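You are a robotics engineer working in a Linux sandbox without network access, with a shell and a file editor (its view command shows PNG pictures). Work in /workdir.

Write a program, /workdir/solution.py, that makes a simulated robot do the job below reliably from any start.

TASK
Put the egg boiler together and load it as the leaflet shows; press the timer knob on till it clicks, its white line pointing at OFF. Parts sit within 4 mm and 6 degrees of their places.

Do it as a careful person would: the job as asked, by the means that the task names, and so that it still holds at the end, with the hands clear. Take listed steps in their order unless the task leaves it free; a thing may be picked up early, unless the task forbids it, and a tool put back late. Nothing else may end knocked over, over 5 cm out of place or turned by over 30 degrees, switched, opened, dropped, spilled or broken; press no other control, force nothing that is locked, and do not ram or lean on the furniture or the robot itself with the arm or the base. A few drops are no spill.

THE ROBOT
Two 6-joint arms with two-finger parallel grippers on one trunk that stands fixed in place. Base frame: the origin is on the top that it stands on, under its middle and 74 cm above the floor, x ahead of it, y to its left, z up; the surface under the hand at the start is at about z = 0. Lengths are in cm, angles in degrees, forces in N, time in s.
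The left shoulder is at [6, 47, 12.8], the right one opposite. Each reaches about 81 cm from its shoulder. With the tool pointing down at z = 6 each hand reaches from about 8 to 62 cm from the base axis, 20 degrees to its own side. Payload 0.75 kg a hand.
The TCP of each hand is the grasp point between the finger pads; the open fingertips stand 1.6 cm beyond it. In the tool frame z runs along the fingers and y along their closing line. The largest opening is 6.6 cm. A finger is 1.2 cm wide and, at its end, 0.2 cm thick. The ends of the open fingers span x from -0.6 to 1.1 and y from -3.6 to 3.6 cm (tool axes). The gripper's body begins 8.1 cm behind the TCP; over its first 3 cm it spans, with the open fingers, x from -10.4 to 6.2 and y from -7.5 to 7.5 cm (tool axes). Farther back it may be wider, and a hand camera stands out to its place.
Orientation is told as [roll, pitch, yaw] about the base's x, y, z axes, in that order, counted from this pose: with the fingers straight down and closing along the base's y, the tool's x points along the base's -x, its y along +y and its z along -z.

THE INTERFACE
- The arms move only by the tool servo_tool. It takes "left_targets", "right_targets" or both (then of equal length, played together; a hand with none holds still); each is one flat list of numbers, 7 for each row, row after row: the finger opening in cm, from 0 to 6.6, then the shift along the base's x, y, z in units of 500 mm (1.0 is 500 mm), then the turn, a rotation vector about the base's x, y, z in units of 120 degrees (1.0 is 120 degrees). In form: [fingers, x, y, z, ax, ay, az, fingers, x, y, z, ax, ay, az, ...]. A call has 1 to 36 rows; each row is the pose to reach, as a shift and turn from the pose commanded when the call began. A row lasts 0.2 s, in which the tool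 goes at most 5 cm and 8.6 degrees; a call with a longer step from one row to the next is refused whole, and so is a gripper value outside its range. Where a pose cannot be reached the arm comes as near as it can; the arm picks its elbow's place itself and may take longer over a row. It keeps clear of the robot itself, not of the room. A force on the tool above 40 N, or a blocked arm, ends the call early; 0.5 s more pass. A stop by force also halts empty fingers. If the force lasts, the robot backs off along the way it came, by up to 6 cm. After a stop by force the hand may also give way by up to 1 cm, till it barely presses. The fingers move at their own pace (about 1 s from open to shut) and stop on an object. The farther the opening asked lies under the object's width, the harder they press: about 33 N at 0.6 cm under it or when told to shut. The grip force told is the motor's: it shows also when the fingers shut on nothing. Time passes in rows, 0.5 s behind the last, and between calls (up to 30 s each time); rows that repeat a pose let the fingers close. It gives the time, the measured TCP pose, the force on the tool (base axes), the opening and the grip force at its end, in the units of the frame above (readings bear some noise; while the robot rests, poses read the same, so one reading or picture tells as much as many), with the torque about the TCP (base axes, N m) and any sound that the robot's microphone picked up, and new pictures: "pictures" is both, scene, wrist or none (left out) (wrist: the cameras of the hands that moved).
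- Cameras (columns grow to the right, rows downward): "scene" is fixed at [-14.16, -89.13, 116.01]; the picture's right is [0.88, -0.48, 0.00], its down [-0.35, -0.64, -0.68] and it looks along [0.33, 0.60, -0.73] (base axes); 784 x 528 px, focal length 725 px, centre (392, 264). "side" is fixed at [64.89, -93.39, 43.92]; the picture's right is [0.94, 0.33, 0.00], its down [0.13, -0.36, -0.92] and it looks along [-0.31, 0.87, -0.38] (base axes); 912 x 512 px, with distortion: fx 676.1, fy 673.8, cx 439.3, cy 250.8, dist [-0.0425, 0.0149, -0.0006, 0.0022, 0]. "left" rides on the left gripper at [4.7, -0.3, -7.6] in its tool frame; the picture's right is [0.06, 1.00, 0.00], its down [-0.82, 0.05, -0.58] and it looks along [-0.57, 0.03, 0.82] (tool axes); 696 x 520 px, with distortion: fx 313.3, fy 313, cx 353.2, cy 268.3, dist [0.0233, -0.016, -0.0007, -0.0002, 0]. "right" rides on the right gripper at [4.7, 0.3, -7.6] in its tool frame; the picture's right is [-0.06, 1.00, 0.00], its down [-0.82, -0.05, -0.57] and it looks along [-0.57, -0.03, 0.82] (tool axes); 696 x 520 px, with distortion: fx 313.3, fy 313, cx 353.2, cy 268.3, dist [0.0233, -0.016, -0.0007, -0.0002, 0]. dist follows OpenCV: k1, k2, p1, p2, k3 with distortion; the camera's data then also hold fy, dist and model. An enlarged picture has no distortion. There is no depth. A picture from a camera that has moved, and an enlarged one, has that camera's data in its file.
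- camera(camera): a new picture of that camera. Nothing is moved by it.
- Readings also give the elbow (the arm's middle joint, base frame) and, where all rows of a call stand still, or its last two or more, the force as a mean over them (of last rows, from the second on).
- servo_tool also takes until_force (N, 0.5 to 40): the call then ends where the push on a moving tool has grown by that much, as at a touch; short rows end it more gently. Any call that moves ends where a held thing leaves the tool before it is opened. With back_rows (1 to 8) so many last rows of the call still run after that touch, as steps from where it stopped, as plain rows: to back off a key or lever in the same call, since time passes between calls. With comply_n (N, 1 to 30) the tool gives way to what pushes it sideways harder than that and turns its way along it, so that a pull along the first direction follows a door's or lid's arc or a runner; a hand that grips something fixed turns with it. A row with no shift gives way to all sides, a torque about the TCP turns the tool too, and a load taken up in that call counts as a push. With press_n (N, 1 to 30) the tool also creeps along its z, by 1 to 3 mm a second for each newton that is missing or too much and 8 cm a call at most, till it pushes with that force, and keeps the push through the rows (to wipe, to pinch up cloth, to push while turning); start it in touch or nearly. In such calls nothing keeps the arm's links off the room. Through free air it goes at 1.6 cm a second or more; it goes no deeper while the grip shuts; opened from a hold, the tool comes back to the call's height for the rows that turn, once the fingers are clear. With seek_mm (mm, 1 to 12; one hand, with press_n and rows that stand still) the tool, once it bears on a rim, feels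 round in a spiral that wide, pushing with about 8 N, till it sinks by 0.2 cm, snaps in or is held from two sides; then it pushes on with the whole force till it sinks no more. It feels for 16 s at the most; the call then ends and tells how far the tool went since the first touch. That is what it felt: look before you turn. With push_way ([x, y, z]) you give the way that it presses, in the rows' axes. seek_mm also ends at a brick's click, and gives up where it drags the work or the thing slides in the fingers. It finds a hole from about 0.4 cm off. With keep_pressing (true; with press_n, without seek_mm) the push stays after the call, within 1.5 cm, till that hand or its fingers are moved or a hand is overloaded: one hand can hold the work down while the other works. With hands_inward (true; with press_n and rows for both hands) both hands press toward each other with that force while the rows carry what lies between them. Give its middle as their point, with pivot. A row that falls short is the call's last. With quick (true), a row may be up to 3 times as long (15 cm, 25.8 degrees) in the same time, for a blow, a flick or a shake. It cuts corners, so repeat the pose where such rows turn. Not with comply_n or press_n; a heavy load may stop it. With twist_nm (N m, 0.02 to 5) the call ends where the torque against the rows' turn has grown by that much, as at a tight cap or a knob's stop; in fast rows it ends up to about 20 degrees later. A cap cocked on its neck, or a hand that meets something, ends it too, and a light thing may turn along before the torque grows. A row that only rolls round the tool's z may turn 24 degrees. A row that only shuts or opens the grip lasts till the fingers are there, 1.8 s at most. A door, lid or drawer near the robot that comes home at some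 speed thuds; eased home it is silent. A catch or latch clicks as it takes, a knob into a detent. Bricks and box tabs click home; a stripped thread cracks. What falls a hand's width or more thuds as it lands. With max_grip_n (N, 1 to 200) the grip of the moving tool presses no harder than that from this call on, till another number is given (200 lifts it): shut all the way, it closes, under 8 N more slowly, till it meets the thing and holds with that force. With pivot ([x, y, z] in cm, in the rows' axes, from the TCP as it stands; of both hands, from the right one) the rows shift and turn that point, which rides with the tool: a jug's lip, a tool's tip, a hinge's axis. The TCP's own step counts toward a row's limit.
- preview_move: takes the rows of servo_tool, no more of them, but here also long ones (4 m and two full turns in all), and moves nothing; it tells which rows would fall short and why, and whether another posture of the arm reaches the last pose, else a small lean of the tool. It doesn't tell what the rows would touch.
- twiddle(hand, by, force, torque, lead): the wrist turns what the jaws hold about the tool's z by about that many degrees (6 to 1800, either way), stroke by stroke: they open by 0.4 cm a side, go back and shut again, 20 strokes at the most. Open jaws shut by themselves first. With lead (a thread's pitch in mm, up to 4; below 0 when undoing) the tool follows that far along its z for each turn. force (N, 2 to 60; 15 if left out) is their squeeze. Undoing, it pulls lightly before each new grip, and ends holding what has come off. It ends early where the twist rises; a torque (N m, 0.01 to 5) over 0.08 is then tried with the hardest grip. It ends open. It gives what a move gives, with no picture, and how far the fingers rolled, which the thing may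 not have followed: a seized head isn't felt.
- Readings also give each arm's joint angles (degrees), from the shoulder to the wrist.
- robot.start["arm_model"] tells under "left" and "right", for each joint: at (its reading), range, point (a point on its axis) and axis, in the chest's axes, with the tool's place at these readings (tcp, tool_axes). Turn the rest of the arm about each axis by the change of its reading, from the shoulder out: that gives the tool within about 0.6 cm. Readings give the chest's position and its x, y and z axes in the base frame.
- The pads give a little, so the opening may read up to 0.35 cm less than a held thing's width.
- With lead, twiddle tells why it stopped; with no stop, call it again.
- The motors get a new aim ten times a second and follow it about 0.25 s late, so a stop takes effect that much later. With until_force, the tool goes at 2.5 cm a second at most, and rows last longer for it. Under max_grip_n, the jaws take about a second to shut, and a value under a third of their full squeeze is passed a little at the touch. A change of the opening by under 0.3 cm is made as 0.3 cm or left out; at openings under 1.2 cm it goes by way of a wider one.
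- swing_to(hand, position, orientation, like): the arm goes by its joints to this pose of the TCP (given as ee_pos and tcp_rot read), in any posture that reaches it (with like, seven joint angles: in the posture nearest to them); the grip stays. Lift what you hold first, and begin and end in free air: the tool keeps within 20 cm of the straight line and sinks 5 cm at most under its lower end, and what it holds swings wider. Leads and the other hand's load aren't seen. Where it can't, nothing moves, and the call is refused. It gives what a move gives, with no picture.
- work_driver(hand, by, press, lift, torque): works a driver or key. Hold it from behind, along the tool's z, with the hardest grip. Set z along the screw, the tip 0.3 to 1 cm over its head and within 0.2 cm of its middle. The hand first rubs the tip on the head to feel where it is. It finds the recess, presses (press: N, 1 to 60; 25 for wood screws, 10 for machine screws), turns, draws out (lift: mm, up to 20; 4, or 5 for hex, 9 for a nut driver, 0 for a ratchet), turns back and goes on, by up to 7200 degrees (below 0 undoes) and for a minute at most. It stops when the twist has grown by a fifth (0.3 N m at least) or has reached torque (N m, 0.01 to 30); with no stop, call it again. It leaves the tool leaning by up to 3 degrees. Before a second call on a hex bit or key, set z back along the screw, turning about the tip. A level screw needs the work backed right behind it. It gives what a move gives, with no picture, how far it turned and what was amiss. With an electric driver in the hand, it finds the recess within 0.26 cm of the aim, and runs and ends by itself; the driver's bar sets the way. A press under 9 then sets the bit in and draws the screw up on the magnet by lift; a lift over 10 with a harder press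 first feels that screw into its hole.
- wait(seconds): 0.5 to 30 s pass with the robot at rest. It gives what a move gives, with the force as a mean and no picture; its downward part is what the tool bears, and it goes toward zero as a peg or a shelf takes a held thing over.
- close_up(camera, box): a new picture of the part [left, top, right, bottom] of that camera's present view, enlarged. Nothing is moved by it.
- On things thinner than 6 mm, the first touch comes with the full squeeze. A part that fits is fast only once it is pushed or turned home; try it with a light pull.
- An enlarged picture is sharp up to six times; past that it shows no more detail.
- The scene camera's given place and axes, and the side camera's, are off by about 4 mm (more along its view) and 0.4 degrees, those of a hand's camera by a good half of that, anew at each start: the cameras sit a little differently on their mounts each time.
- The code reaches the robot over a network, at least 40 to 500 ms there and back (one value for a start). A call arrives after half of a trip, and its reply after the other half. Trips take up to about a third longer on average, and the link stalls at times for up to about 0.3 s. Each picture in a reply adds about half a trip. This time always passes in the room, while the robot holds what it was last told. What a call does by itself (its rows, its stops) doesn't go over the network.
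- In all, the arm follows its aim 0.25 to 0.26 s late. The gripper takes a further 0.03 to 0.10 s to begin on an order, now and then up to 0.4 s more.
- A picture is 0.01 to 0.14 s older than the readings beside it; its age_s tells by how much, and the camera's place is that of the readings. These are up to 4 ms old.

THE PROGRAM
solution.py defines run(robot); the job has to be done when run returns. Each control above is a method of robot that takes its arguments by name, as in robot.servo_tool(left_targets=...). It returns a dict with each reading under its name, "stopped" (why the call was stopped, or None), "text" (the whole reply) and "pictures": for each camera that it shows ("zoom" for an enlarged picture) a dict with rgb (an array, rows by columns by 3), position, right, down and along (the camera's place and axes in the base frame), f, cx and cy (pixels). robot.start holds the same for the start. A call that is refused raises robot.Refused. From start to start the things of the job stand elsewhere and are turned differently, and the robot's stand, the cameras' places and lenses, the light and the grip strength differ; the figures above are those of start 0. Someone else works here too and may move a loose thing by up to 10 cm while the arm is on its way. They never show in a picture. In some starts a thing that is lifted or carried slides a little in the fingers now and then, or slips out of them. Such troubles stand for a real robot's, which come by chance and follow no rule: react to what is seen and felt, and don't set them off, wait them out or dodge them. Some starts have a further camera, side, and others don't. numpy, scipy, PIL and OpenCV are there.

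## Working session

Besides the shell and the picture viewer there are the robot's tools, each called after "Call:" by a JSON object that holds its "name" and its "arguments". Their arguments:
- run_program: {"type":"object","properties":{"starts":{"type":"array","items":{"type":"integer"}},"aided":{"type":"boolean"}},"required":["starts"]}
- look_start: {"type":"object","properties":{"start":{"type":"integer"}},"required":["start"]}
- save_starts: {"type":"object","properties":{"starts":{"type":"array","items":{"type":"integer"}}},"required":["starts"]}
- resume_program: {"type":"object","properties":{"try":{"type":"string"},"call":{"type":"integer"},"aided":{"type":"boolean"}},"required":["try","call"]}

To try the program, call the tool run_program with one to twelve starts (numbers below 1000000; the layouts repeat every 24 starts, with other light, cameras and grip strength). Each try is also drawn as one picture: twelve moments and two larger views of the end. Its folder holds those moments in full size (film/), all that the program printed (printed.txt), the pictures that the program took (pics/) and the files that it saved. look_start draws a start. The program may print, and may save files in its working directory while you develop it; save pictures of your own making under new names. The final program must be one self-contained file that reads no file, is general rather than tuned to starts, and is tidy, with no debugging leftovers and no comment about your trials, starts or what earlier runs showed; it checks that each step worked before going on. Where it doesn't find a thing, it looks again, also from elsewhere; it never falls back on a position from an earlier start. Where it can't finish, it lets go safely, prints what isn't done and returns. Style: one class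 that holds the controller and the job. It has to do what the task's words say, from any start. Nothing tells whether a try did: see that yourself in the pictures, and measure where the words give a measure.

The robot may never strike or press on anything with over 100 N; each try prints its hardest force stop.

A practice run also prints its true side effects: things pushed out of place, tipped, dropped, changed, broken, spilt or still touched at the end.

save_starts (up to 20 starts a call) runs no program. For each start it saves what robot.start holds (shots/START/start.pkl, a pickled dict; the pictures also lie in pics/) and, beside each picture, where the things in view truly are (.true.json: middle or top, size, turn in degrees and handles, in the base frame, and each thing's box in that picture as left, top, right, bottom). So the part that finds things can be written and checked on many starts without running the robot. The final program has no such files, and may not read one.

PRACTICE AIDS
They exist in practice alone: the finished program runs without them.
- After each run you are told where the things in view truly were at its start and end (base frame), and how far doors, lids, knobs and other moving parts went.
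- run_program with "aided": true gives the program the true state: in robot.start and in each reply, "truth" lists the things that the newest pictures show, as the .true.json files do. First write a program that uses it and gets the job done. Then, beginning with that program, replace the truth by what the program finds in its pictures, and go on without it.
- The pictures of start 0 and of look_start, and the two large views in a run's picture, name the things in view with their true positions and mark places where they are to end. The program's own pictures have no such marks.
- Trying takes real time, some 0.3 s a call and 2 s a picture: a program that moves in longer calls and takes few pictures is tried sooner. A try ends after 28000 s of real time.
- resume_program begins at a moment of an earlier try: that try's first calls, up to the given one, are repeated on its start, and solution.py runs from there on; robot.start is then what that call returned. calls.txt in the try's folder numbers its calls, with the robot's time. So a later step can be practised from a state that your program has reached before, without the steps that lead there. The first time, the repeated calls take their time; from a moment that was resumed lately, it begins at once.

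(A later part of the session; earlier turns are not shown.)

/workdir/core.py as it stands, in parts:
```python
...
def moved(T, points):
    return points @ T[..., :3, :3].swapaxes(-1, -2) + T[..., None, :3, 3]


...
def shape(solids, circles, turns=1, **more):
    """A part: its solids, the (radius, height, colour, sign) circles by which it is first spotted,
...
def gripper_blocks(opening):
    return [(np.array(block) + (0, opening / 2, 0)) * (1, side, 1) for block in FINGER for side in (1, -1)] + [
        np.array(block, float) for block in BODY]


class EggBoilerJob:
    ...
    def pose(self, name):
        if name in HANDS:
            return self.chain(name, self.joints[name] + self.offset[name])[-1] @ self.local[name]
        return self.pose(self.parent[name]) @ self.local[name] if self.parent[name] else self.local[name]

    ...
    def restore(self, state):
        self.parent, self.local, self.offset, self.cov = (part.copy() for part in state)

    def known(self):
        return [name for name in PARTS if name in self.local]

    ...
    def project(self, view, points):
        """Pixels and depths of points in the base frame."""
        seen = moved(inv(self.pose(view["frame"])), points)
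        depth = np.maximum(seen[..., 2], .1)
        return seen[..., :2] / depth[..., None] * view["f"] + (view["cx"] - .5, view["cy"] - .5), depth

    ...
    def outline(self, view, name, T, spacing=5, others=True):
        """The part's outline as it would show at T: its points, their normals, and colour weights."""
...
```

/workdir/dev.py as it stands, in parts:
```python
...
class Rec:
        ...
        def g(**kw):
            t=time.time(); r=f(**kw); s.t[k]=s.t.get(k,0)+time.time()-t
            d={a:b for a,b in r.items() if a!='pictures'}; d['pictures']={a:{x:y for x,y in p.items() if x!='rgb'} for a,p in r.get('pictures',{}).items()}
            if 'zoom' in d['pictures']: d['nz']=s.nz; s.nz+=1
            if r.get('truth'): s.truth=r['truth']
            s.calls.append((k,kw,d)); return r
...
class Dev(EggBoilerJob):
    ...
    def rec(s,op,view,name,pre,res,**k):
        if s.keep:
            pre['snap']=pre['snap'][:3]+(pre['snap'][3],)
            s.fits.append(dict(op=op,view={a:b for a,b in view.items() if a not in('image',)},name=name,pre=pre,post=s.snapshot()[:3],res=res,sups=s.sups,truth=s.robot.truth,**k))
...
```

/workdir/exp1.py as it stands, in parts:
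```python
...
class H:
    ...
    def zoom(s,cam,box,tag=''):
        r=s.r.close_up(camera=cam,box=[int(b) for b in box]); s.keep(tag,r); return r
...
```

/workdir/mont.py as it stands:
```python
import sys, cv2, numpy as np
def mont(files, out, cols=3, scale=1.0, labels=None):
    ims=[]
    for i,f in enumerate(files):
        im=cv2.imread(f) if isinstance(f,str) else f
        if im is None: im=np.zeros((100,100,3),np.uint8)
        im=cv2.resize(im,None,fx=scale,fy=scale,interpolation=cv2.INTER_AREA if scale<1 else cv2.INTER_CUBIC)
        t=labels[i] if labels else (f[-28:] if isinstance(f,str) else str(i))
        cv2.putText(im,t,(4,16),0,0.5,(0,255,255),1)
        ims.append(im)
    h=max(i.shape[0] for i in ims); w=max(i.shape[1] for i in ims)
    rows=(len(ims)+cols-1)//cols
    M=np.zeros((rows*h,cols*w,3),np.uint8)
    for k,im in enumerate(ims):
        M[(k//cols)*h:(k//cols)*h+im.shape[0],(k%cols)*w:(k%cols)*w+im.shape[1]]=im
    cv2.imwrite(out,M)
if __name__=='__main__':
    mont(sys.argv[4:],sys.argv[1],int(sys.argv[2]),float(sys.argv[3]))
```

```bash
cd /workdir; sed -n 420,680p core.py; cat dev.py solution.py
```

```text
        rgb = sum(self.sample(view["image"], line + side * out[:, None, ::-1] * (1, -1)) for side in (-2, 0, 2)) / 3
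        feature = (np.log(rgb + 12) * colours[:, None]).sum(2)
        drop, change, steps = (feature[:, :-4] - feature[:, 4:]) / 2, norm(rgb[:, :-4] - rgb[:, 4:]), steps[2:-2]
        before, here, after = change[:, :-2], change[:, 1:-1], change[:, 2:]
        drop = np.where((here > before) & (here >= after), np.maximum(drop[:, 1:-1] - .006, 0), 0)
        best = (drop / (drop + .08) * np.exp(-(steps[1:-1] / reach) ** 2)).argmax(1)
        at = np.arange(len(pixels)), best
        fine = np.clip((before[at] - after[at]) / np.minimum(before[at] - 2 * here[at] + after[at], -1e-6), -1, 1)
        return pixels + (steps[best + 1] + fine / 4)[:, None] * out, drop[at] / (drop[at] + .015)

    def fit(self, view, name, edge=None):
        """Update the filter from the part's outline. Gives the share of the outline that the picture
        bears out, or None if too little of the part is in view."""
        fixed, change = edge is not None, np.zeros(len(self.cov))
        edge = edge if fixed else self.outline(view, name, self.pose(name))
        if edge.shape[1] < 12:
            return None
        prior = inv(self.cov)
        S = self.twists(name) - self.twists(view["frame"])
        pixels, out, slope = self.trace(view, self.pose(name), edge)
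        doubt = np.sqrt(np.einsum("ij,jk,ik->i", slope, S @ self.cov @ S.T, slope)).max()
        scale = view["f"] / self.project(view, moved(self.pose(name), edge[0]))[1].mean()
        shift, _ = self.best_shift(view, pixels, out, edge[2], min(3 * doubt + 3, 3 * scale))
        noise = np.hypot(.5, .02 * scale)
        for turn, reach in enumerate(np.geomspace(np.clip(doubt, 4, max(4, .8 * scale)), 2 + noise, 6)):
            if turn and not fixed:
                edge = self.outline(view, name, self.pose(name)) if turn in (2, 4) else edge
                if edge.shape[1] < 12:
                    return 0
            pixels, out, _ = self.trace(view, self.pose(name), edge)
            target, strength = self.edges(view, pixels + shift * (turn == 0), out, edge[2], reach)
            S = self.twists(name) - self.twists(view["frame"])
            miss = ((pixels + shift * (turn == 0) - target) * out).sum(1)
            for _ in range(3):
                weight = strength / (1 + (miss / max(noise, reach / 3)) ** 2) ** 2 * min(1, 40 / len(miss)) / noise ** 2
                pixels, _, slope = self.trace(view, self.pose(name), edge)
                miss = ((pixels - target) * out).sum(1)
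                information = prior + S.T @ (slope.T * weight @ slope) @ S
                step = np.linalg.solve(information, -prior @ change - S.T @ (slope.T @ (weight * miss)))
                self.nudge(step)
                change += step
                miss += slope @ (S @ step)
        self.cov = inv(information)
        self.cov = (self.cov + self.cov.T) / 2
        surprise = max(change @ prior @ change - 25, 0) / 100
        return (strength / (1 + (miss / (2 * noise)) ** 4)).mean() - surprise

    def track(self, view, name):
        """Fit a known part: True if it is there, False if not, None if the view cannot tell."""
        before = self.snapshot()
        support = self.fit(view, name)
        seen = None if support is None else bool(support > self.enough(name))
        if not seen:
            self.restore(before)
        return seen

    @staticmethod
    def enough(name):
        return .3 if kind_of(name) in ("ring", "lid") else .5

    def look(self, camera, *names, margin=1.5):
        """Take a close picture of these parts and track them; tells of the last one."""
        view = self.picture(camera, np.concatenate([moved(self.pose(n), SHAPES[kind_of(n)]["hull"]) for n in names]),
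                            margin)
        return view and [self.track(view, name) for name in names][-1]

    def spots(self, view, name):
        """Places on the table at which the picture shows the part's circles, the best first."""
        cell = .25
        ground = np.stack(np.meshgrid(np.arange(6, 68, cell), np.arange(-62, 62, cell), indexing="ij"), -1)
        score, circles = 0, SHAPES[kind_of(name)]["circles"]
        for radius, height, colour, sign in circles:
            points = np.dstack([ground, np.full(ground.shape[:2], height + BOARD)])
            feature = np.log(self.sample(view["image"], self.project(view, points)[0]) + 12) @ COLOURS[colour]
            slope = np.array(np.gradient(cv2.GaussianBlur(feature, (0, 0), 1.2)))
            free = cv2.resize(self.in_view(view, points[::4, ::4].reshape(-1, 3)).astype(float).reshape(
                points[::4, ::4].shape[:2]), feature.shape[::-1]) > .9
            slope *= free / (np.hypot(*slope) + .02)
            cells = int(radius / cell) + 5
            offsets = np.mgrid[-cells:cells + 1, -cells:cells + 1] * cell
            span = np.hypot(*offsets) + 1e-9
            ring = np.exp(-((span - radius) / .35) ** 2)
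            kernels = -sign * offsets / span * ring / ring.sum() / len(circles)
            score = score + sum(cv2.filter2D(s, -1, k, borderType=cv2.BORDER_CONSTANT) for s, k in zip(slope, kernels))
        peaks = (score == cv2.dilate(score, np.ones((11, 11)))) & (score > .15)
        return ground[peaks][np.argsort(-score[peaks])]

    def lies(self, name):
        """The ways in which a loose part may rest, as poses over a point of the table."""
        if kind_of(name) == "egg":
            lying = along(2, 2.3) @ about(2, np.arange(0, 360, 20) * DEG) @ about(1, 90 * DEG)
            return np.concatenate([along(2, [3, 4.2]), lying])
        turns = SHAPES[kind_of(name)]["turns"]
        yaws = np.arange(0, 360 / turns, 10) if turns else np.zeros(1)
        return along(2, 0 if name == "base" else .7) @ about(2, yaws * DEG)

    def put_loose(self, name, T):
        """Enter a part that rests at about T."""
        if kind_of(name) == "egg":
            self.put(name, T, None, (.2, .2, .01), 1)
        else:
            tilt, height = {"base": (.1, .03), "ring": (4, .4), "lid": (4, .4)}.get(name, (.5, .4))
            self.put(name, T, None, (tilt * DEG, tilt * DEG, .15 if SHAPES[kind_of(name)]["turns"] else .01),
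                     (2, 2, height))

    def find(self, view, name, spots=None):
        """Search a picture for a part whose place is not known."""
        self.forget(name)
        before, best = self.snapshot(), (self.enough(name) + .05, None)
        taken = [n for n in self.known() if self.parent[n] not in HANDS]
        if spots is None:
            spots = [spot for spot in self.spots(view, name)
                     if all(norm(spot - self.middle(n)[:2]) > .55 * SHAPES[kind_of(n)]["radius"] + 1 for n in taken)][:4]
        for spot in spots:
            guesses = []
            for T in rigid((*spot, 0)) @ self.lies(name):
                edge = self.outline(view, name, T, 8, others=False)
                if edge.shape[1] > 8:
                    scale = view["f"] / self.project(view, T[None, :3, 3])[1][0]
                    pixels, out, _ = self.trace(view, T, edge)
                    guesses.append((self.best_shift(view, pixels, out, edge[2], .6 * scale)[1], len(guesses), T))
            for _, _, T in sorted(guesses, reverse=True)[:2]:
                self.put_loose(name, T)
                support = self.fit(view, name)
                if support and support > best[0] and self.shown(view, name) > .55:
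                    best = support, self.snapshot()
                self.restore(before)
        if best[1]:
            self.restore(best[1])
        return bool(best[1])

    def shown(self, view, name):
        """The share of the part that lies in the picture's free area."""
        return self.in_view(view, moved(self.pose(name), SHAPES[kind_of(name)]["hull"])).mean()

    def find_fingers(self, hand):
        """Learn from the open fingertips how the camera sits on its hand."""
        eye, pieces = self.local[hand + " camera"][:3, 3], []
        for side in (1, -1):
            corners = np.array([(1.04, .74, .6), (.9, .17, 1.6), (.9, 0, 1.6), (-.08, 0, 1.6), (-.5, .115, .6)])
            corners = (corners + (0, self.reading[hand + "_gripper_width"] / 2, 0)) * (1, side, 1)
            for a, b in zip(corners[[0, 2, 3]], corners[[1, 3, 4]]):
                points = a + np.linspace(.15, .85, 10)[:, None] * (b - a)
                pieces.append([points, side * unit(np.cross(b - a, points - eye)), 0 * points + COLOURS["black"]])
        edge = np.concatenate(pieces, axis=1)
        view, before = self.picture(hand, moved(self.pose(hand), edge[0]), .8), self.snapshot()
        if self.fit(view, hand, edge) < .6:
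            self.restore(before)
            return False
        return True

    # ------------------------------------------------------------ moving

    def note(self, reply):
        """Take in a reply's readings. What the arm's model misses fades as the arm moves on."""
        self.reading = reply
        for hand in HANDS:
            q = self.read_joints(hand)
            travel = norm(q - self.joints[hand])
            self.joints[hand] = q
            if travel > .3 * DEG:
                kept = .9 * np.exp(-travel / (60 * DEG))
                self.local[hand] = rigid(kept * self.local[hand][:3, 3], kept * turn_of(self.local[hand]))
                self.cov[self.slot[hand]] *= kept
                self.cov[:, self.slot[hand]] *= kept
                self.loosen(hand, .2 * DEG * np.sqrt(1 - kept ** 2), .1 * np.sqrt(1 - kept ** 2))

    def follow(self, hand, path, rest=1, **options):
        """Drive through joint readings, one a row. Each joint's aim leads it by its play, which makes
        up for friction. Tells whether the arm got through without being stopped."""
        last, slack, aims = self.joints[hand], self.slack[hand], []
        origin = last + slack
        for q in path:
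            going = np.abs(q - last) > .04 * DEG
            slack, last = np.where(going, np.sign(q - last) * self.play[hand], slack), np.where(going, q, last)
            aims.append(last + slack)
        poses = self.chain(hand, np.array([origin] + aims + aims[-1:] * rest))[-1]
        while len(poses) > 1:
            turns = turn_of(poses[1:37] @ inv(poses[0]))
            count = int(np.cumprod(norm(turns) < 150 * DEG).sum())
            rows = np.c_[np.full(count, self.opening[hand]), (poses[1:count + 1, :3, 3] - poses[0, :3, 3]) / 50,
                         turns[:count] / (120 * DEG)]
            self.note(self.robot.servo_tool(**{hand + "_targets": rows.ravel().tolist()}, **options))
            poses = poses[count:]
            if self.reading["stopped"]:
                self.slack[hand] = np.zeros(6)
                return False
        self.slack[hand] = np.clip(aims[-1] - self.joints[hand], -self.play[hand], self.play[hand])
        return True

    def paced(self, hand, waypoints, pace):
        """Rows along a line of joint waypoints, at most `pace` cm apart and eased at both ends."""
        line = np.concatenate([np.linspace(a, b, 12, endpoint=False) for a, b in zip(waypoints, waypoints[1:])]
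                              + [waypoints[-1:]])
        poses = self.chain(hand, line)[-1]
        length = np.r_[0, np.cumsum(np.maximum.reduce([
            norm(np.diff(poses[:, :3, 3], axis=0)) / pace, norm(turn_of(poses[1:] @ inv(poses[:-1]))) / (6 * DEG),
            np.abs(np.diff(line, axis=0)).max(1) / (9 * DEG)]) + 1e-9)]
        count = int(length[-1]) + (3 if length[-1] > 1 else 1)
        speed = np.minimum(1, np.minimum(np.arange(1, count + 1), np.arange(count, 0, -1)) / 3 + .1)
        marks = np.cumsum(speed) / speed.sum() * length[-1]
        return np.transpose([np.interp(marks, length, column) for column in line.T])

    def straight(self, hand, start, end):
        """Joint waypoints along a straight line of the tool."""
        share = np.linspace(0, 1, 7)[:, None]
        poses = rigid(turn=share * turn_of(end @ inv(start))) @ start
        poses[:, :3, 3] = start[:3, 3] + share * (end - start)[:3, 3]
        return self.solve(hand, poses)

    def viewpoint(self, hand, target, span, slant=0., swing=0.):
        """The tool pose that shows the target from `span` away in the part of the picture that the
        fingers leave free, as near as may be to this slant from upright and swing from the arm's heading."""
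        heading = np.arctan2(*(target - self.shoulder[hand])[1::-1])
        slants, swings = (a.ravel() for a in np.meshgrid(np.arange(0, 76, 5) * DEG, np.arange(-90, 91, 15) * DEG))
        poses = (rigid(target) @ about(2, heading + swings) @ about(1, np.pi - slants) @ along(2, -span)
                 @ about(1, 15 * DEG) @ rigid(-self.local[hand + " camera"][:3, 3]))
        cost = self.strain(hand, poses) + 3 * np.abs(slants - slant) + np.abs(swings - swing)
        return poses[cost.argmin()]

    def travel(self, hand, T):
        return self.follow(hand, self.paced(hand, np.array([self.joints[hand], self.solve(hand, T)]), 4), rest=2)

    def park(self, hand):
        side = np.sign(self.shoulder[hand][1])
        self.travel(hand, rigid(self.shoulder[hand] + (20, -4 * side, 15)) @ about(2, -.2 * side) @ about(1, np.pi))

    def survey(self):
        """Look the table over with both hands, which also calibrates them."""
        for hand in HANDS:
            self.park(hand)
        for hand, landmark in zip(HANDS, ("egg rack", "cup rack")):
            side = np.sign(self.shoulder[hand][1])
            for x, y, slant, swing in ((27, 22, 5, 0), (23, 38, 0, 45), (46, 36, 15, -45), (44, 16, 25, 0), (35, 0, 25, 15)):
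                self.travel(hand, self.viewpoint(hand, np.array([x, y * side, 0]), 38, slant * DEG, swing * side * DEG))
                if x == 27:
                    self.find_fingers(hand)
                view = self.picture(hand)
                for name in sorted(PARTS, key=lambda n: (n not in self.local, n != landmark)):
                    if name in self.local:
                        self.track(view, name)
                    elif name == landmark or landmark in self.local:
                        self.find(view, name)
            self.park(hand)

    def run(self):
        self.survey()


def run(robot):
    EggBoilerJob(robot).run()
import sys, os, pickle, time, traceback
sys.path.insert(0,'/workdir')
from core import *
import core
np.set_printoptions(suppress=True,precision=2,linewidth=170)
NAMES={'egg boiler base':'base','water dish':'dish','red egg rack':'egg rack','white cup rack':'cup rack','poaching cup':'cup','timer knob':'knob','steam ring':'ring','boiler lid':'lid','white egg':'egg'}
def truth_mid(t):
    return np.array(t['centre'],float)
class Rec:
    """records replies (pictures by index) so that a run can be replayed offline"""
    def __init__(s,robot): s._r=robot; s.start=robot.start; s.Refused=robot.Refused; s.calls=[]; s.nz=0; s.truth=robot.start.get('truth'); s.t={}
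    def __getattr__(s,k):
        f=getattr(s._r,k)
        def g(**kw):
            t=time.time(); r=f(**kw); s.t[k]=s.t.get(k,0)+time.time()-t
            d={a:b for a,b in r.items() if a!='pictures'}; d['pictures']={a:{x:y for x,y in p.items() if x!='rgb'} for a,p in r.get('pictures',{}).items()}
            if 'zoom' in d['pictures']: d['nz']=s.nz; s.nz+=1
            if r.get('truth'): s.truth=r['truth']
            s.calls.append((k,kw,d)); return r
        return g
class Dev(EggBoilerJob):
    depth=0; fits=None; keep=True
    def __init__(s,robot):
        s.fits=[]; super().__init__(robot)
    def log(s,*a): print('[%d z%d]'%(len(s.robot.calls),s.robot.nz-1),*a)
    def state(s): return dict(snap=s.snapshot(),joints=dict(s.joints),reading={k:v for k,v in s.reading.items() if k not in('pictures','text','arm_model')})
    def err(s,name):
        if not s.robot.truth or name not in s.local or name in HANDS: return ''
        m=s.middle(name); c=[t for t in s.robot.truth if NAMES.get(t['name'])==kind_of(name)]
        if not c: return 'no truth'
        t=min(c,key=lambda t:norm(truth_mid(t)-m)); T=s.pose(name); tilt=np.degrees(np.arccos(np.clip(T[2,2],-1,1)))
        if name=='cup rack': m=moved(T,np.array([[0,0,2.3]]))[0]
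        if name=='knob': m=moved(T,np.array([[0,0,.9]]))[0]
        if name=='base': m=moved(T,np.array([[2.5,0,3.9]]))[0]
        if kind_of(name)=='cup': m=moved(T,np.array([[0,0,1.4]]))[0]
        o='err %s tilt %.1f/%s'%(m-truth_mid(t),tilt,t['tilt']); n=SHAPES[kind_of(name)]['turns']
        if n: p=360/n; o+=' yaw %.1f'%((np.degrees(np.arctan2(T[1,0],T[0,0]))-(t['yaw']-90)+p/2)%p-p/2)
        return o
    def picture(s,*a,**k):
        v=super().picture(*a,**k)
        if v: v['nz']=s.robot.nz-1
        return v
    def fit(s,view,name,edge=None):
        r=super().fit(view,name,edge); s.sup=r; s.sups=getattr(s,'sups',[])+[r and round(float(r),2)]
        return r
    def rec(s,op,view,name,pre,res,**k):
        if s.keep:
            pre['snap']=pre['snap'][:3]+(pre['snap'][3],)
            s.fits.append(dict(op=op,view={a:b for a,b in view.items() if a not in('image',)},name=name,pre=pre,post=s.snapshot()[:3],res=res,sups=s.sups,truth=s.robot.truth,**k))
    def track(s,view,name):
        pre=s.state(); s.sups=[]; r=super().track(view,name)
        if r is not None: s.log('track',view['frame'][:5],name,r,s.sups,s.err(name)); s.rec('track',view,name,pre,r)
        return r
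    def find(s,view,name,*a,**k):
        pre=s.state(); s.sups=[]; r=super().find(view,name,*a,**k)
        if r or s.sups and max(x or 0 for x in s.sups)>.3: s.log('find',view['frame'][:5],name,r,s.sups,s.err(name))
        s.rec('find',view,name,pre,r,args=a)
        return r
    def find_fingers(s,hand):
        T=s.local[hand+' camera']; r=super().find_fingers(hand); D=s.local[hand+' camera']
        s.log('fingers',hand,r,round(s.sup,2),D[:3,3]-T[:3,3],np.degrees(turn_of(D@inv(T)))); return r
def go(robot,cls=Dev,main=None):
    rec=Rec(robot); t=time.time(); job=cls(rec)
    try: (main or cls.run)(job)
    except Exception: traceback.print_exc(file=sys.stdout)
    print('offsets',{h:np.degrees(job.offset[h]) for h in HANDS})
    st={k:v for k,v in robot.start.items()}
    pickle.dump(dict(start=st,calls=rec.calls,fits=job.fits,end=job.state()),open('rec.pkl','wb'))
    print('real %.0f s'%(time.time()-t),{k:round(v) for k,v in rec.t.items()})
    print(' '*2000)
import sys; sys.path.insert(0,'/workdir')
import dev
def run(robot): dev.go(robot)
```

View /workdir/start0/pics/000_scene.png

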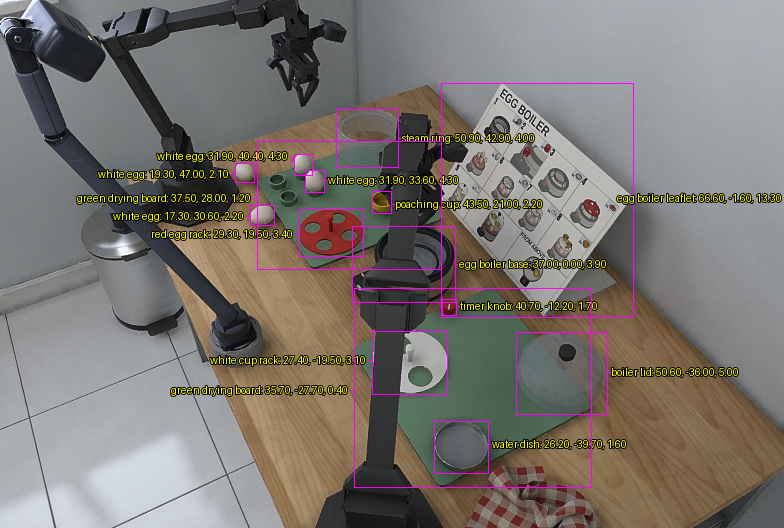

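Call:
{"name": "run_program", "arguments": {"starts": [0], "aided": true}}

```text
start 0: the program ran to its end; ended at 63 s after 26 calls; force stops 0; side effects: none; picture: runs/007_start0/film.png
truly, at the start (base frame, cm): egg boiler base middle [37.0, 0.0, 3.9], turned -90.0 degrees; water dish middle [26.2, -39.7, 1.6], turned 11.0 degrees; red egg rack middle [29.3, 19.5, 3.4], turned -90.0 degrees; white egg middle [19.3, 47.0, 2.1], turned -174.0 degrees; white egg middle [31.9, 40.4, 4.3], turned -90.0 degrees; white egg middle [17.3, 30.6, 2.2], turned 89.0 degrees; white egg middle [31.9, 33.6, 4.3], turned -90.0 degrees; steam ring middle [50.9, 42.9, 4.0], turned -137.0 degrees; white cup rack middle [27.4, -19.5, 3.1], turned -90.0 degrees; poaching cup middle [43.5, 21.0, 2.2], turned -90.0 degrees; poaching cup middle [45.2, 13.2, 2.2], turned 102.0 degrees; boiler lid middle [50.6, -36.0, 5.0], turned 55.0 degrees; timer knob middle [40.7, -12.2, 1.7], turned -37.0 degrees; green drying board middle [37.5, 28.0, 1.2], turned -90.0 degrees; green drying board middle [35.7, -27.7, 0.4], turned -90.0 degrees; egg boiler leaflet middle [66.6, -1.6, 13.3], turned -90.0 degrees
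truly, at the end (base frame, cm): egg boiler base middle [37.0, 0.0, 3.9], turned -90.0 degrees; water dish middle [26.2, -39.7, 1.6], turned 11.0 degrees; red egg rack middle [29.3, 19.5, 3.4], turned -90.0 degrees; white egg middle [19.3, 47.0, 2.1], turned -174.0 degrees; white egg middle [31.9, 40.4, 4.3], turned -90.0 degrees; white egg middle [17.3, 30.6, 2.2], turned 89.0 degrees; white egg middle [31.9, 33.6, 4.3], turned -90.0 degrees; steam ring middle [50.9, 42.9, 4.0], turned -137.0 degrees; white cup rack middle [27.4, -19.5, 3.1], turned -90.0 degrees; poaching cup middle [43.5, 21.0, 2.2], turned -90.0 degrees; poaching cup middle [45.2, 13.2, 2.2], turned 102.0 degrees; boiler lid middle [50.6, -36.0, 5.0], turned 55.0 degrees; timer knob middle [40.7, -12.2, 1.7], turned -37.0 degrees; red napkin middle [30.8, -57.2, 2.1], its own corners [[31.3, -55.2, 0.1], [40.4, -59.6, 0.2], [37.1, -49.0, 0.1], [20.7, -53.4, 0.1]], 33% lying open; green drying board middle [35.7, -27.7, 0.4], turned -90.0 degrees; green drying board middle [37.5, 28.0, 1.2], turned -90.0 degrees
 -0.04 -0.01] tilt 0.5/0 yaw -0.2
[25 z11] track right ring False [0.23] err [ 0.38  0.05 -0.05] tilt 3.5/4
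[25 z11] track right cup 1 True [0.8] err [ 0.28 -0.02 -0.  ] tilt 0.5/0
[25 z11] track right cup 2 True [0.88] err [ 0.27 -0.1   0.05] tilt 0.4/0
[25 z11] track right lid True [0.68] err [ 0.23 -0.58  0.05] tilt 0.3/0
offsets {'left': array([ 0.41, -0.05,  0.11, -0.7 , -0.14, -1.52]), 'right': array([-0.93, -0.79,  0.14,  2.35, -0.15, -3.94])}
real 60 s {'servo_tool': 34, 'close_up': 8}
```

```bash
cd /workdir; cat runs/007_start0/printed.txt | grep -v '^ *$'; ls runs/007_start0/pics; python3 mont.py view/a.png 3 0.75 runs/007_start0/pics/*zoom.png
```

```text
[4 z0] fingers left False 0.15 [0. 0. 0.] [ 0.  0. -0.]
[5 z1] find left  egg rack True [0.94, 0.94, 0.14, 0.13, 0.08, 0.1, 0.06, 0.05] err [-0.07 -0.39 -0.06] tilt 0.0/0 yaw -3.2
[5 z1] find left  base True [0.9, 0.89, 0.82, 0.84, 0.13, 0.17, 0.15, 0.2] err [-0.95 -0.86 -0.  ] tilt 0.0/0 yaw -2.6
[5 z1] find left  knob False [0, 0.24, 0.24, 0.35, 0.2, 0.34, 0.31, 0.28] 
[5 z1] find left  egg 1 True [0.88, 0.88, 0.85, 0.85, 0.3, 0.43, None, None] err [ 0.59 -0.29 -0.16] tilt 0.8/0
[5 z1] find left  egg 2 True [0.85, 0.85, 0.23, 0.4, None, None, 0.33, 0.42] err [ 0.99 -0.14 -0.07] tilt 0.7/0
[5 z1] find left  egg 3 False [0.44, 0.4, None, None, 0.33, 0.52, 0.27, 0.23] 
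[5 z1] find left  egg 4 False [0.44, 0.4, None, None, 0.33, 0.52, 0.27, 0.23] 
[5 z1] find left  ring False [0.14, 0.17, 0.37, 0.08] 
[5 z1] find left  cup 1 True [0.87, 0.91, 0.28, 0.21] err [ 0.31 -0.82 -0.35] tilt 0.0/0
[5 z1] find left  cup 2 True [0.87, 0.28, 0.26, 0.24] err [-0.11 -1.03 -0.25] tilt 0.0/0
[5 z1] find left  lid True [0.63, 0.3, 0.26, 0.21] err [-2.95 -1.47  0.29] tilt 0.4/0
[7 z2] track left  egg rack True [0.91] err [-0.14 -0.44  0.33] tilt 0.2/0 yaw -1.6
[7 z2] track left  egg 1 True [0.87] err [ 0.39 -0.5   0.04] tilt 0.4/0
[7 z2] track left  egg 2 True [0.88] err [ 0.55 -0.46 -0.04] tilt 0.6/0
[7 z2] find left  knob False [0.2, 0.18, 0.26, 0.19, 0.35, 0.36, 0.25, 0.24] 
[7 z2] find left  egg 3 True [0.89, 0.57, 0.91, 0.71, 0.28, 0.23, 0.19, 0.13] err [ 0.59 -0.16  0.09] tilt 102.7/101
[7 z2] find left  egg 4 True [0.89, 0.58, 0.29, 0.19, 0.21, 0.22, 0.24, 0.24] err [ 0.25 -0.12 -0.01] tilt 89.9/90
[7 z2] find left  ring True [0.53, 0.12, 0.13, 0.14] err [ 1.05 -0.94 -0.01] tilt 2.5/4
[9 z3] track left  egg rack True [0.87] err [-0.24 -0.37  0.37] tilt 0.2/0 yaw -0.9
[9 z3] track left  base True [0.79] err [-0.4  -0.68 -0.  ] tilt 0.0/0 yaw -0.9
[9 z3] track left  egg 1 True [0.8] err [-0.17 -0.38  0.16] tilt 0.7/0
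[9 z3] track left  egg 2 True [0.87] err [-0.09 -0.32  0.14] tilt 1.2/0
[9 z3] track left  egg 4 True [0.84] err [-0.19 -0.25  0.06] tilt 89.2/90
[9 z3] track left  ring True [0.62] err [ 0.1  -0.54 -0.18] tilt 3.1/4
[9 z3] track left  cup 1 False [0.47] err [ 0.02 -0.61 -0.37] tilt 0.0/0
[9 z3] track left  cup 2 True [0.89] err [-0.22 -0.71  0.03] tilt 0.2/0
[9 z3] track left  lid True [0.63] err [-0.78 -1.49  0.11] tilt 0.6/0
[11 z4] track left  egg rack True [0.89] err [-0.32 -0.57  0.08] tilt 0.7/0 yaw -0.8
[11 z4] track left  base True [0.83] err [-0.55 -0.89 -0.  ] tilt 0.1/0 yaw -1.4
[11 z4] track left  ring True [0.48] err [ 0.15 -1.01 -0.2 ] tilt 3.7/4
[11 z4] track left  cup 1 True [0.91] err [-0.21 -1.14 -0.35] tilt 0.1/0
[11 z4] track left  cup 2 True [0.87] err [-0.47 -1.25 -0.02] tilt 0.3/0
[13 z5] track left  egg rack True [0.88] err [-0.43 -0.77  0.06] tilt 0.9/0 yaw -1.4
[13 z5] track left  base True [0.87] err [-0.79 -1.1  -0.  ] tilt 0.1/0 yaw -1.6
[13 z5] track left  cup 1 True [0.88] err [-0.25 -1.13 -0.21] tilt 0.4/0
[13 z5] track left  cup 2 True [0.8] err [-0.47 -1.25 -0.04] tilt 0.4/0
[13 z5] track left  lid True [0.7] err [-1.29 -1.98  0.08] tilt 0.8/0
[13 z5] find left  knob False [None, 0, 0.41, 0, 0.2, 0.23, 0.12, 0.17] 
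[16 z6] fingers right False 0.1 [0. 0. 0.] [ 0.  0. -0.]
[17 z7] track right base True [0.84] err [-0.2  -0.74 -0.  ] tilt 0.1/0 yaw -1.0
[17 z7] track right egg rack True [0.91] err [-0.17 -0.57  0.  ] tilt 0.5/0 yaw -0.8
[17 z7] track right ring False [0.29] err [ 0.25 -0.71 -0.19] tilt 3.7/4
[17 z7] track right cup 1 True [0.8] err [-0.06 -0.79 -0.13] tilt 0.4/0
[17 z7] track right cup 2 True [0.91] err [-0.18 -0.88 -0.03] tilt 0.4/0
[17 z7] track right lid True [0.66] err [-0.84 -1.63  0.09] tilt 0.8/0
[17 z7] find right cup rack True [0.72, 0.71, 0.2, 0.16, 0.17, 0.2, 0.11, 0.09] err [-0.96 -1.02  0.75] tilt 0.0/0 yaw -2.0
[17 z7] find right knob True [0.7, 0.81, 0.41, 0.41, 0.39, None, 0.32, 0.21] err [-0.56 -1.03 -0.36] tilt 0.0/0 yaw 14.8
[19 z8] track right cup rack True [0.68] err [-0.17 -0.69  0.72] tilt 0.1/0 yaw -1.4
[19 z8] track right lid True [0.66] err [ 0.32 -0.82  0.11] tilt 0.5/0
[19 z8] find right dish True [0.63, 0.63, 0.21, 0.18] err [-0.25 -0.54  0.88] tilt 0.0/0
[21 z9] track right cup rack True [0.69] err [ 0.11 -0.57  0.61] tilt 0.3/0 yaw -1.5
[21 z9] track right base True [0.74] err [ 0.25 -0.27 -0.01] tilt 0.1/0 yaw -0.5
[21 z9] track right dish False [0.46] err [-0.18 -0.48  0.89] tilt 0.0/0
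[21 z9] track right ring False [0.16] err [ 0.35  0.01 -0.11] tilt 3.6/4
[21 z9] track right lid True [0.53] err [ 0.22 -0.73  0.1 ] tilt 0.4/0
[23 z10] track right cup rack True [0.8] err [ 0.01 -0.55  0.52] tilt 0.6/0 yaw -1.5
[23 z10] track right base True [0.8] err [ 0.15 -0.27 -0.01] tilt 0.1/0 yaw -0.5
[23 z10] track right knob True [0.84] err [ 0.21 -0.3  -0.51] tilt 0.0/0 yaw 7.8
[23 z10] track right lid True [0.75] err [ 0.2  -0.7   0.07] tilt 0.4/0
[25 z11] track right cup rack True [0.89] err [ 0.   -0.52  0.5 ] tilt 0.5/0 yaw -1.8
[25 z11] track right base True [0.79] err [ 0.13 -0.25 -0.01] tilt 0.1/0 yaw -0.5
[25 z11] track right knob True [0.73] err [ 0.05 -0.4   0.03] tilt 0.1/0 yaw 5.8
[25 z11] track right egg rack True [0.75] err [ 0.17 -0.04 -0.01] tilt 0.5/0 yaw -0.2
[25 z11] track right ring False [0.23] err [ 0.38  0.05 -0.05] tilt 3.5/4
[25 z11] track right cup 1 True [0.8] err [ 0.28 -0.02 -0.  ] tilt 0.5/0
[25 z11] track right cup 2 True [0.88] err [ 0.27 -0.1   0.05] tilt 0.4/0
[25 z11] track right lid True [0.68] err [ 0.23 -0.58  0.05] tilt 0.3/0
offsets {'left': array([ 0.41, -0.05,  0.11, -0.7 , -0.14, -1.52]), 'right': array([-0.93, -0.79,  0.14,  2.35, -0.15, -3.94])}
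real 60 s {'servo_tool': 34, 'close_up': 8}
000_left.json
000_left.png
000_right.json
000_right.png
000_scene.json
000_scene.png
000_side.json
000_side.png
005_zoom.json
005_zoom.png
006_zoom.json
006_zoom.png
009_zoom.json
009_zoom.png
012_zoom.json
012_zoom.png
014_zoom.json
014_zoom.png
017_zoom.json
017_zoom.png
021_zoom.json
021_zoom.png
022_zoom.json
022_zoom.png
025_zoom.json
025_zoom.png
027_zoom.json
027_zoom.png
030_zoom.json
030_zoom.png
032_zoom.json
032_zoom.png
```

View /workdir/view/a.png

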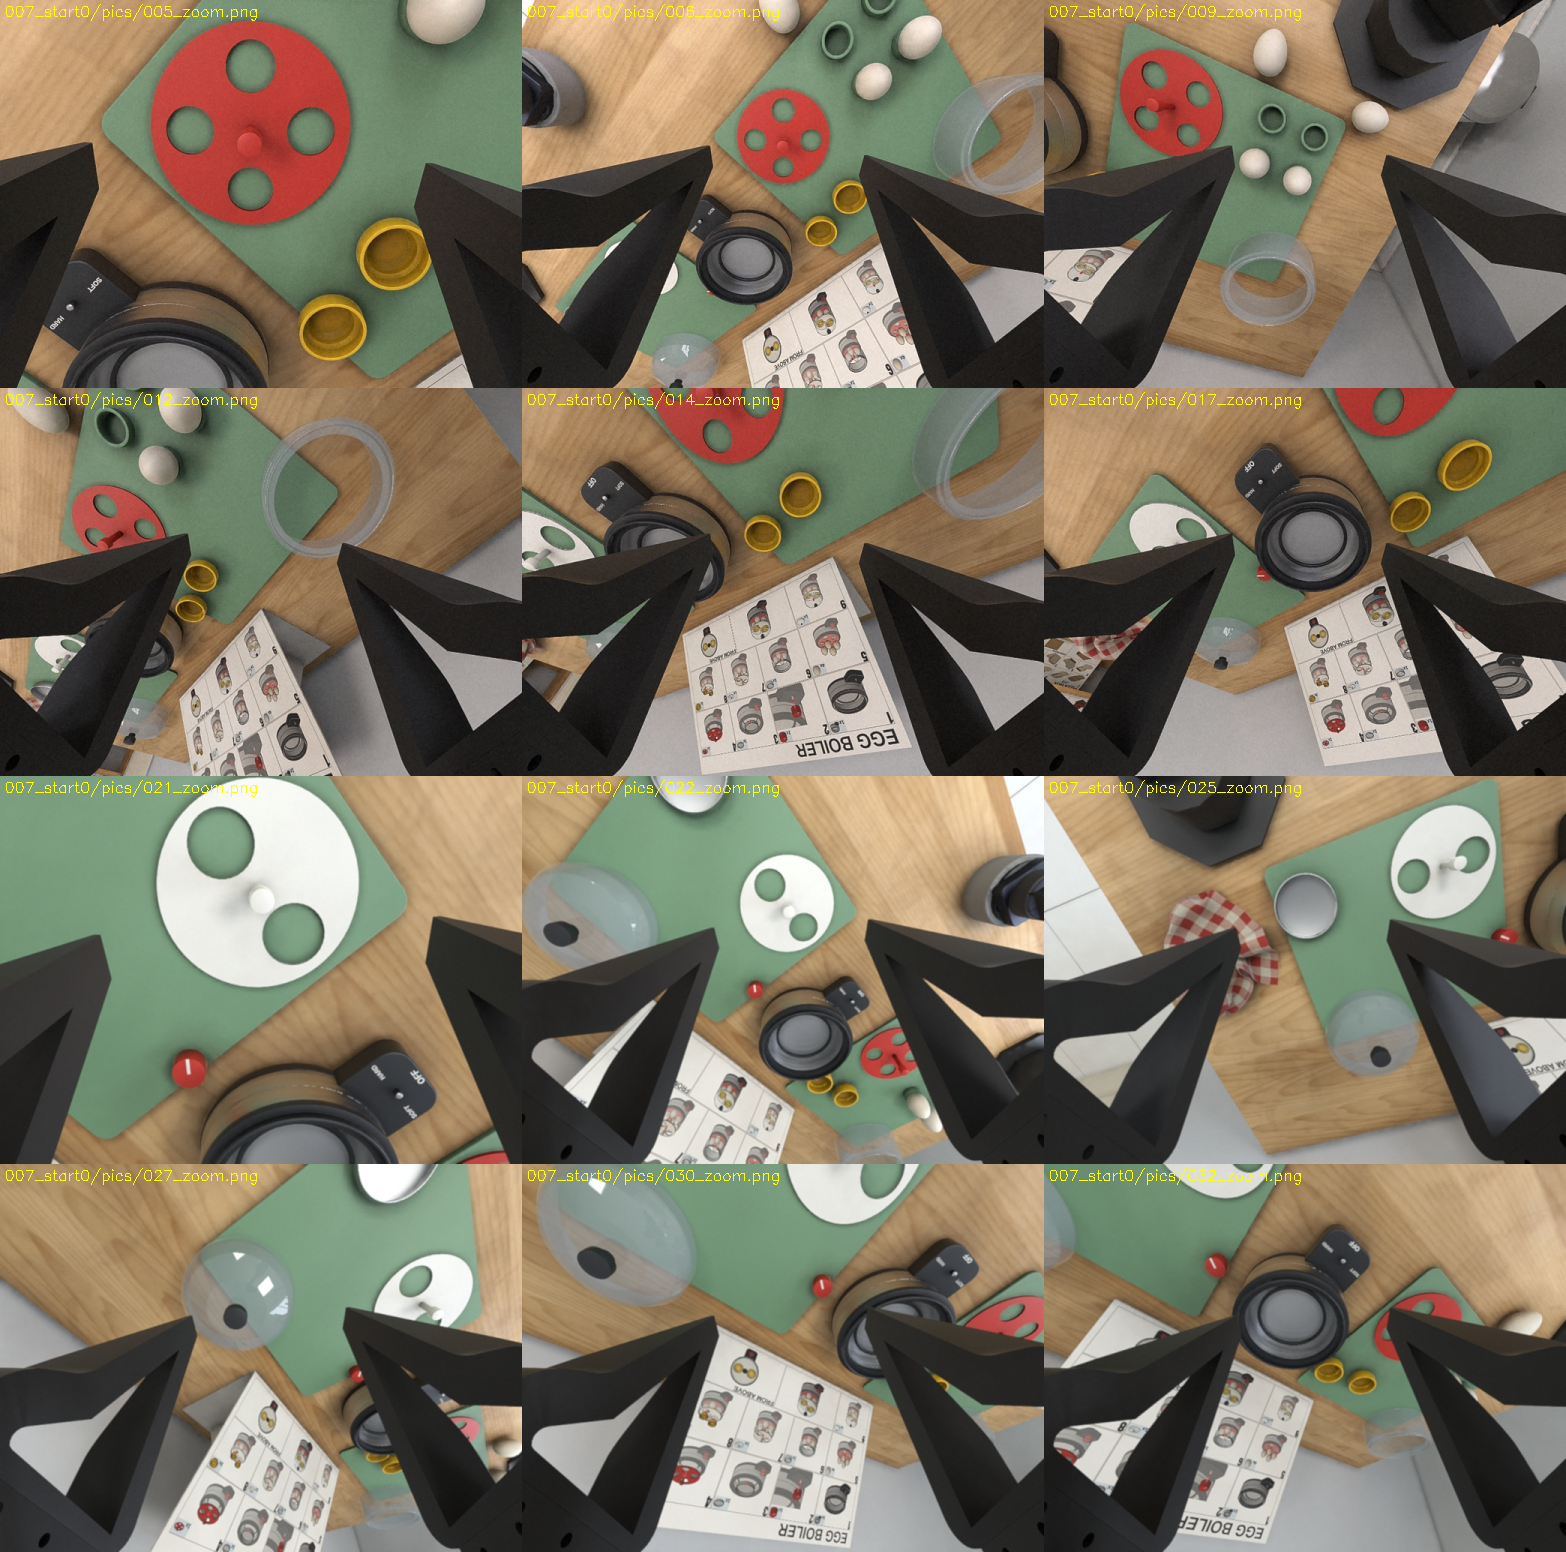

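```bash
cd /workdir; cat > rep.py <<'EOF'
"""offline replay / overlay helpers"""
import sys, glob, pickle, json, os
sys.path.insert(0,'/workdir')
from core import *
import dev, core
from PIL import Image
from mont import mont
class Fake:
    class Refused(Exception): pass
    def __init__(s,start): s.start=start; s.calls=[]; s.nz=0; s.truth=start.get('truth')
def rundir(r):
    return r if os.path.isdir(str(r)) else glob.glob('/workdir/runs/%03d_*'%int(r))[0]
class Run:
    def __init__(s,r,cls=None):
        s.dir=rundir(r); s.d=pickle.load(open(s.dir+'/rec.pkl','rb')); s.fits=s.d['fits']; s.calls=s.d['calls']
        s.zooms=sorted(glob.glob(s.dir+'/pics/*zoom.png'),key=lambda p:int(os.path.basename(p).split('_')[0]))
        s.job=(cls or dev.Dev)(Fake(s.d['start'])); s.job.keep=False
    def rgb(s,nz): return np.array(Image.open(s.zooms[nz]).convert('RGB'))
    def view(s,f):
        v=dict(f['view']); v['image']=cv2.GaussianBlur(s.rgb(v['nz']).astype(np.float32),(0,0),1); return v
    def set(s,f,post=False,keep=False):
        j=s.job; p=f['pre'] if 'pre' in f else f
        if not keep: j.restore(p['snap'])
        j.joints=dict(p['joints']); j.reading=p['reading']; j.robot.truth=f.get('truth'); j.robot.nz=f['view']['nz']+1 if 'view' in f else 0
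        for k,v in p.get('more',{}).items(): setattr(j,k,v)
        if post: j.parent,j.local,j.offset=(dict(x) for x in f['post'])
        return j
    def sel(s,nz=None,name=None,op=None):
        return [f for f in s.fits if (nz is None or f['view']['nz']==nz) and (name is None or f['name']==name) and (op is None or f['op']==op)]
def draw(job,view,rgb,names=None,k=2,edges=None,grip=False):
    im=cv2.resize(rgb,None,fx=k,fy=k,interpolation=cv2.INTER_CUBIC)
    def dots(px,c):
        for p in px: cv2.circle(im,tuple(((p+.5)*k*16-8).astype(int)),14,c,-1,cv2.LINE_AA,4)
    for n in (job.known() if names is None else names):
        if n not in job.local: continue
        e=job.outline(view,n,job.pose(n))
        if e.shape[1]: dots(job.project(view,moved(job.pose(n),e[0]))[0],(0,255,255) if n!='base' else (255,0,255))
    for pts in edges or []: dots(job.project(view,pts)[0],(255,255,0))
    if grip:
        h=view['frame'].split()[0]
        for b in gripper_blocks(job.reading[h+'_gripper_width'])[:4]:
            px=job.project(view,moved(job.pose(h),b))[0]; H=px[ConvexHull(px).vertices]
            cv2.polylines(im,[((H+.5)*k).astype(np.int32)],True,(255,128,0),1)
    return im
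def save(ims,cols=2,out='/workdir/view/a.png',labels=None,width=1600):
    h=max(i.shape[0] for i in ims); w=max(i.shape[1] for i in ims); rows=-(-len(ims)//cols)
    M=np.zeros((rows*h,cols*w,3),np.uint8)
    for i,im in enumerate(ims):
        M[i//cols*h:i//cols*h+im.shape[0],i%cols*w:i%cols*w+im.shape[1]]=im
    s=min(1,width/M.shape[1]); M=cv2.resize(M,None,fx=s,fy=s,interpolation=cv2.INTER_AREA)
    for i,l in enumerate(labels or []): cv2.putText(M,str(l),(int(i%cols*w*s)+4,int(i//cols*h*s)+16),0,.55,(255,255,0),1,cv2.LINE_AA)
    Image.fromarray(M).save(out)
if __name__=='__main__':
    # rep.py RUN cols nz nz ... : overlays of the state after the last fit on each zoom
    R=Run(sys.argv[1]); ims=[]; L=[]
    for nz in sys.argv[3:]:
        pre=nz.endswith('p'); nz=int(nz.rstrip('p')); fs=R.sel(nz)
        if not fs: ims.append(cv2.resize(R.rgb(nz),None,fx=2,fy=2)); L.append('z%d'%nz); continue
        f=fs[0 if pre else -1]; j=R.set(f,post=not pre); ims.append(draw(j,R.view(f),R.rgb(nz))); L.append('z%d %s %s'%(nz,f['view']['frame'][:5],[(g['name'],g['res']) for g in fs][:4]))
    save(ims,int(sys.argv[2]),labels=L)
EOF
cat > t1.py <<'EOF'
from rep import *
R=Run(7); ims=[]
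for nz,h in((0,'left'),(6,'right')):
    f=R.sel(nz+1)[0]; j=R.set(f)
    c=[c for c in R.calls if c[2].get('nz')==nz][0]; z=c[2]['pictures']['zoom']; print(c[1],z, j.reading[h+'_gripper_width'])
    v=dict(f['view'],f=z['f'],cx=z['cx'],cy=z['cy'],nz=nz)
    print(j.local[h+' camera'], j.lens[h]['f'])
    E=[]
    for side in (1,-1):
        corners = np.array([(1.04, .74, .6), (.9, .17, 1.6), (.9, 0, 1.6), (-.08, 0, 1.6), (-.5, .115, .6)])
        corners = (corners + (0, j.reading[h + "_gripper_width"] / 2, 0)) * (1, side, 1)
        for a,b in zip(corners,corners[1:]): E.append(moved(j.pose(h),np.linspace(a,b,10)))
    ims.append(draw(j,v,R.rgb(nz),[],edges=E,grip=True))
    ims.append(draw(j,R.view(f),R.rgb(nz+1),[],edges=E,grip=True))
save(ims)
EOF
python3 t1.py
```

```text
{'camera': 'left', 'box': [190, 103, 519, 349]} {'position': array([25.12, 24.48, 37.74]), 'right': array([0.72, 0.69, 0.01]), 'down': array([ 0.62, -0.66,  0.42]), 'along': array([ 0.29, -0.3 , -0.91]), 'f': 661.0, 'cx': 345.1, 'cy': 346.9, 'age_s': 0.031} 6.59
[[ 0.06 -0.82 -0.57  4.72]
 [ 1.    0.05  0.03 -0.33]
 [-0.   -0.57  0.82 -7.51]
 [ 0.    0.    0.    1.  ]] 313.3
{'camera': 'right', 'box': [190, 101, 520, 347]} {'position': array([ 25.13, -24.49,  37.65]), 'right': array([-0.73,  0.68, -0.01]), 'down': array([0.62, 0.67, 0.41]), 'along': array([ 0.29,  0.29, -0.91]), 'f': 661.2, 'cx': 344.1, 'cy': 351.1, 'age_s': 0.051} 6.59
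[[-0.06 -0.82 -0.57  4.67]
 [ 1.   -0.05 -0.03  0.22]
 [-0.   -0.57  0.82 -7.53]
 [ 0.    0.    0.    1.  ]] 313.3
```

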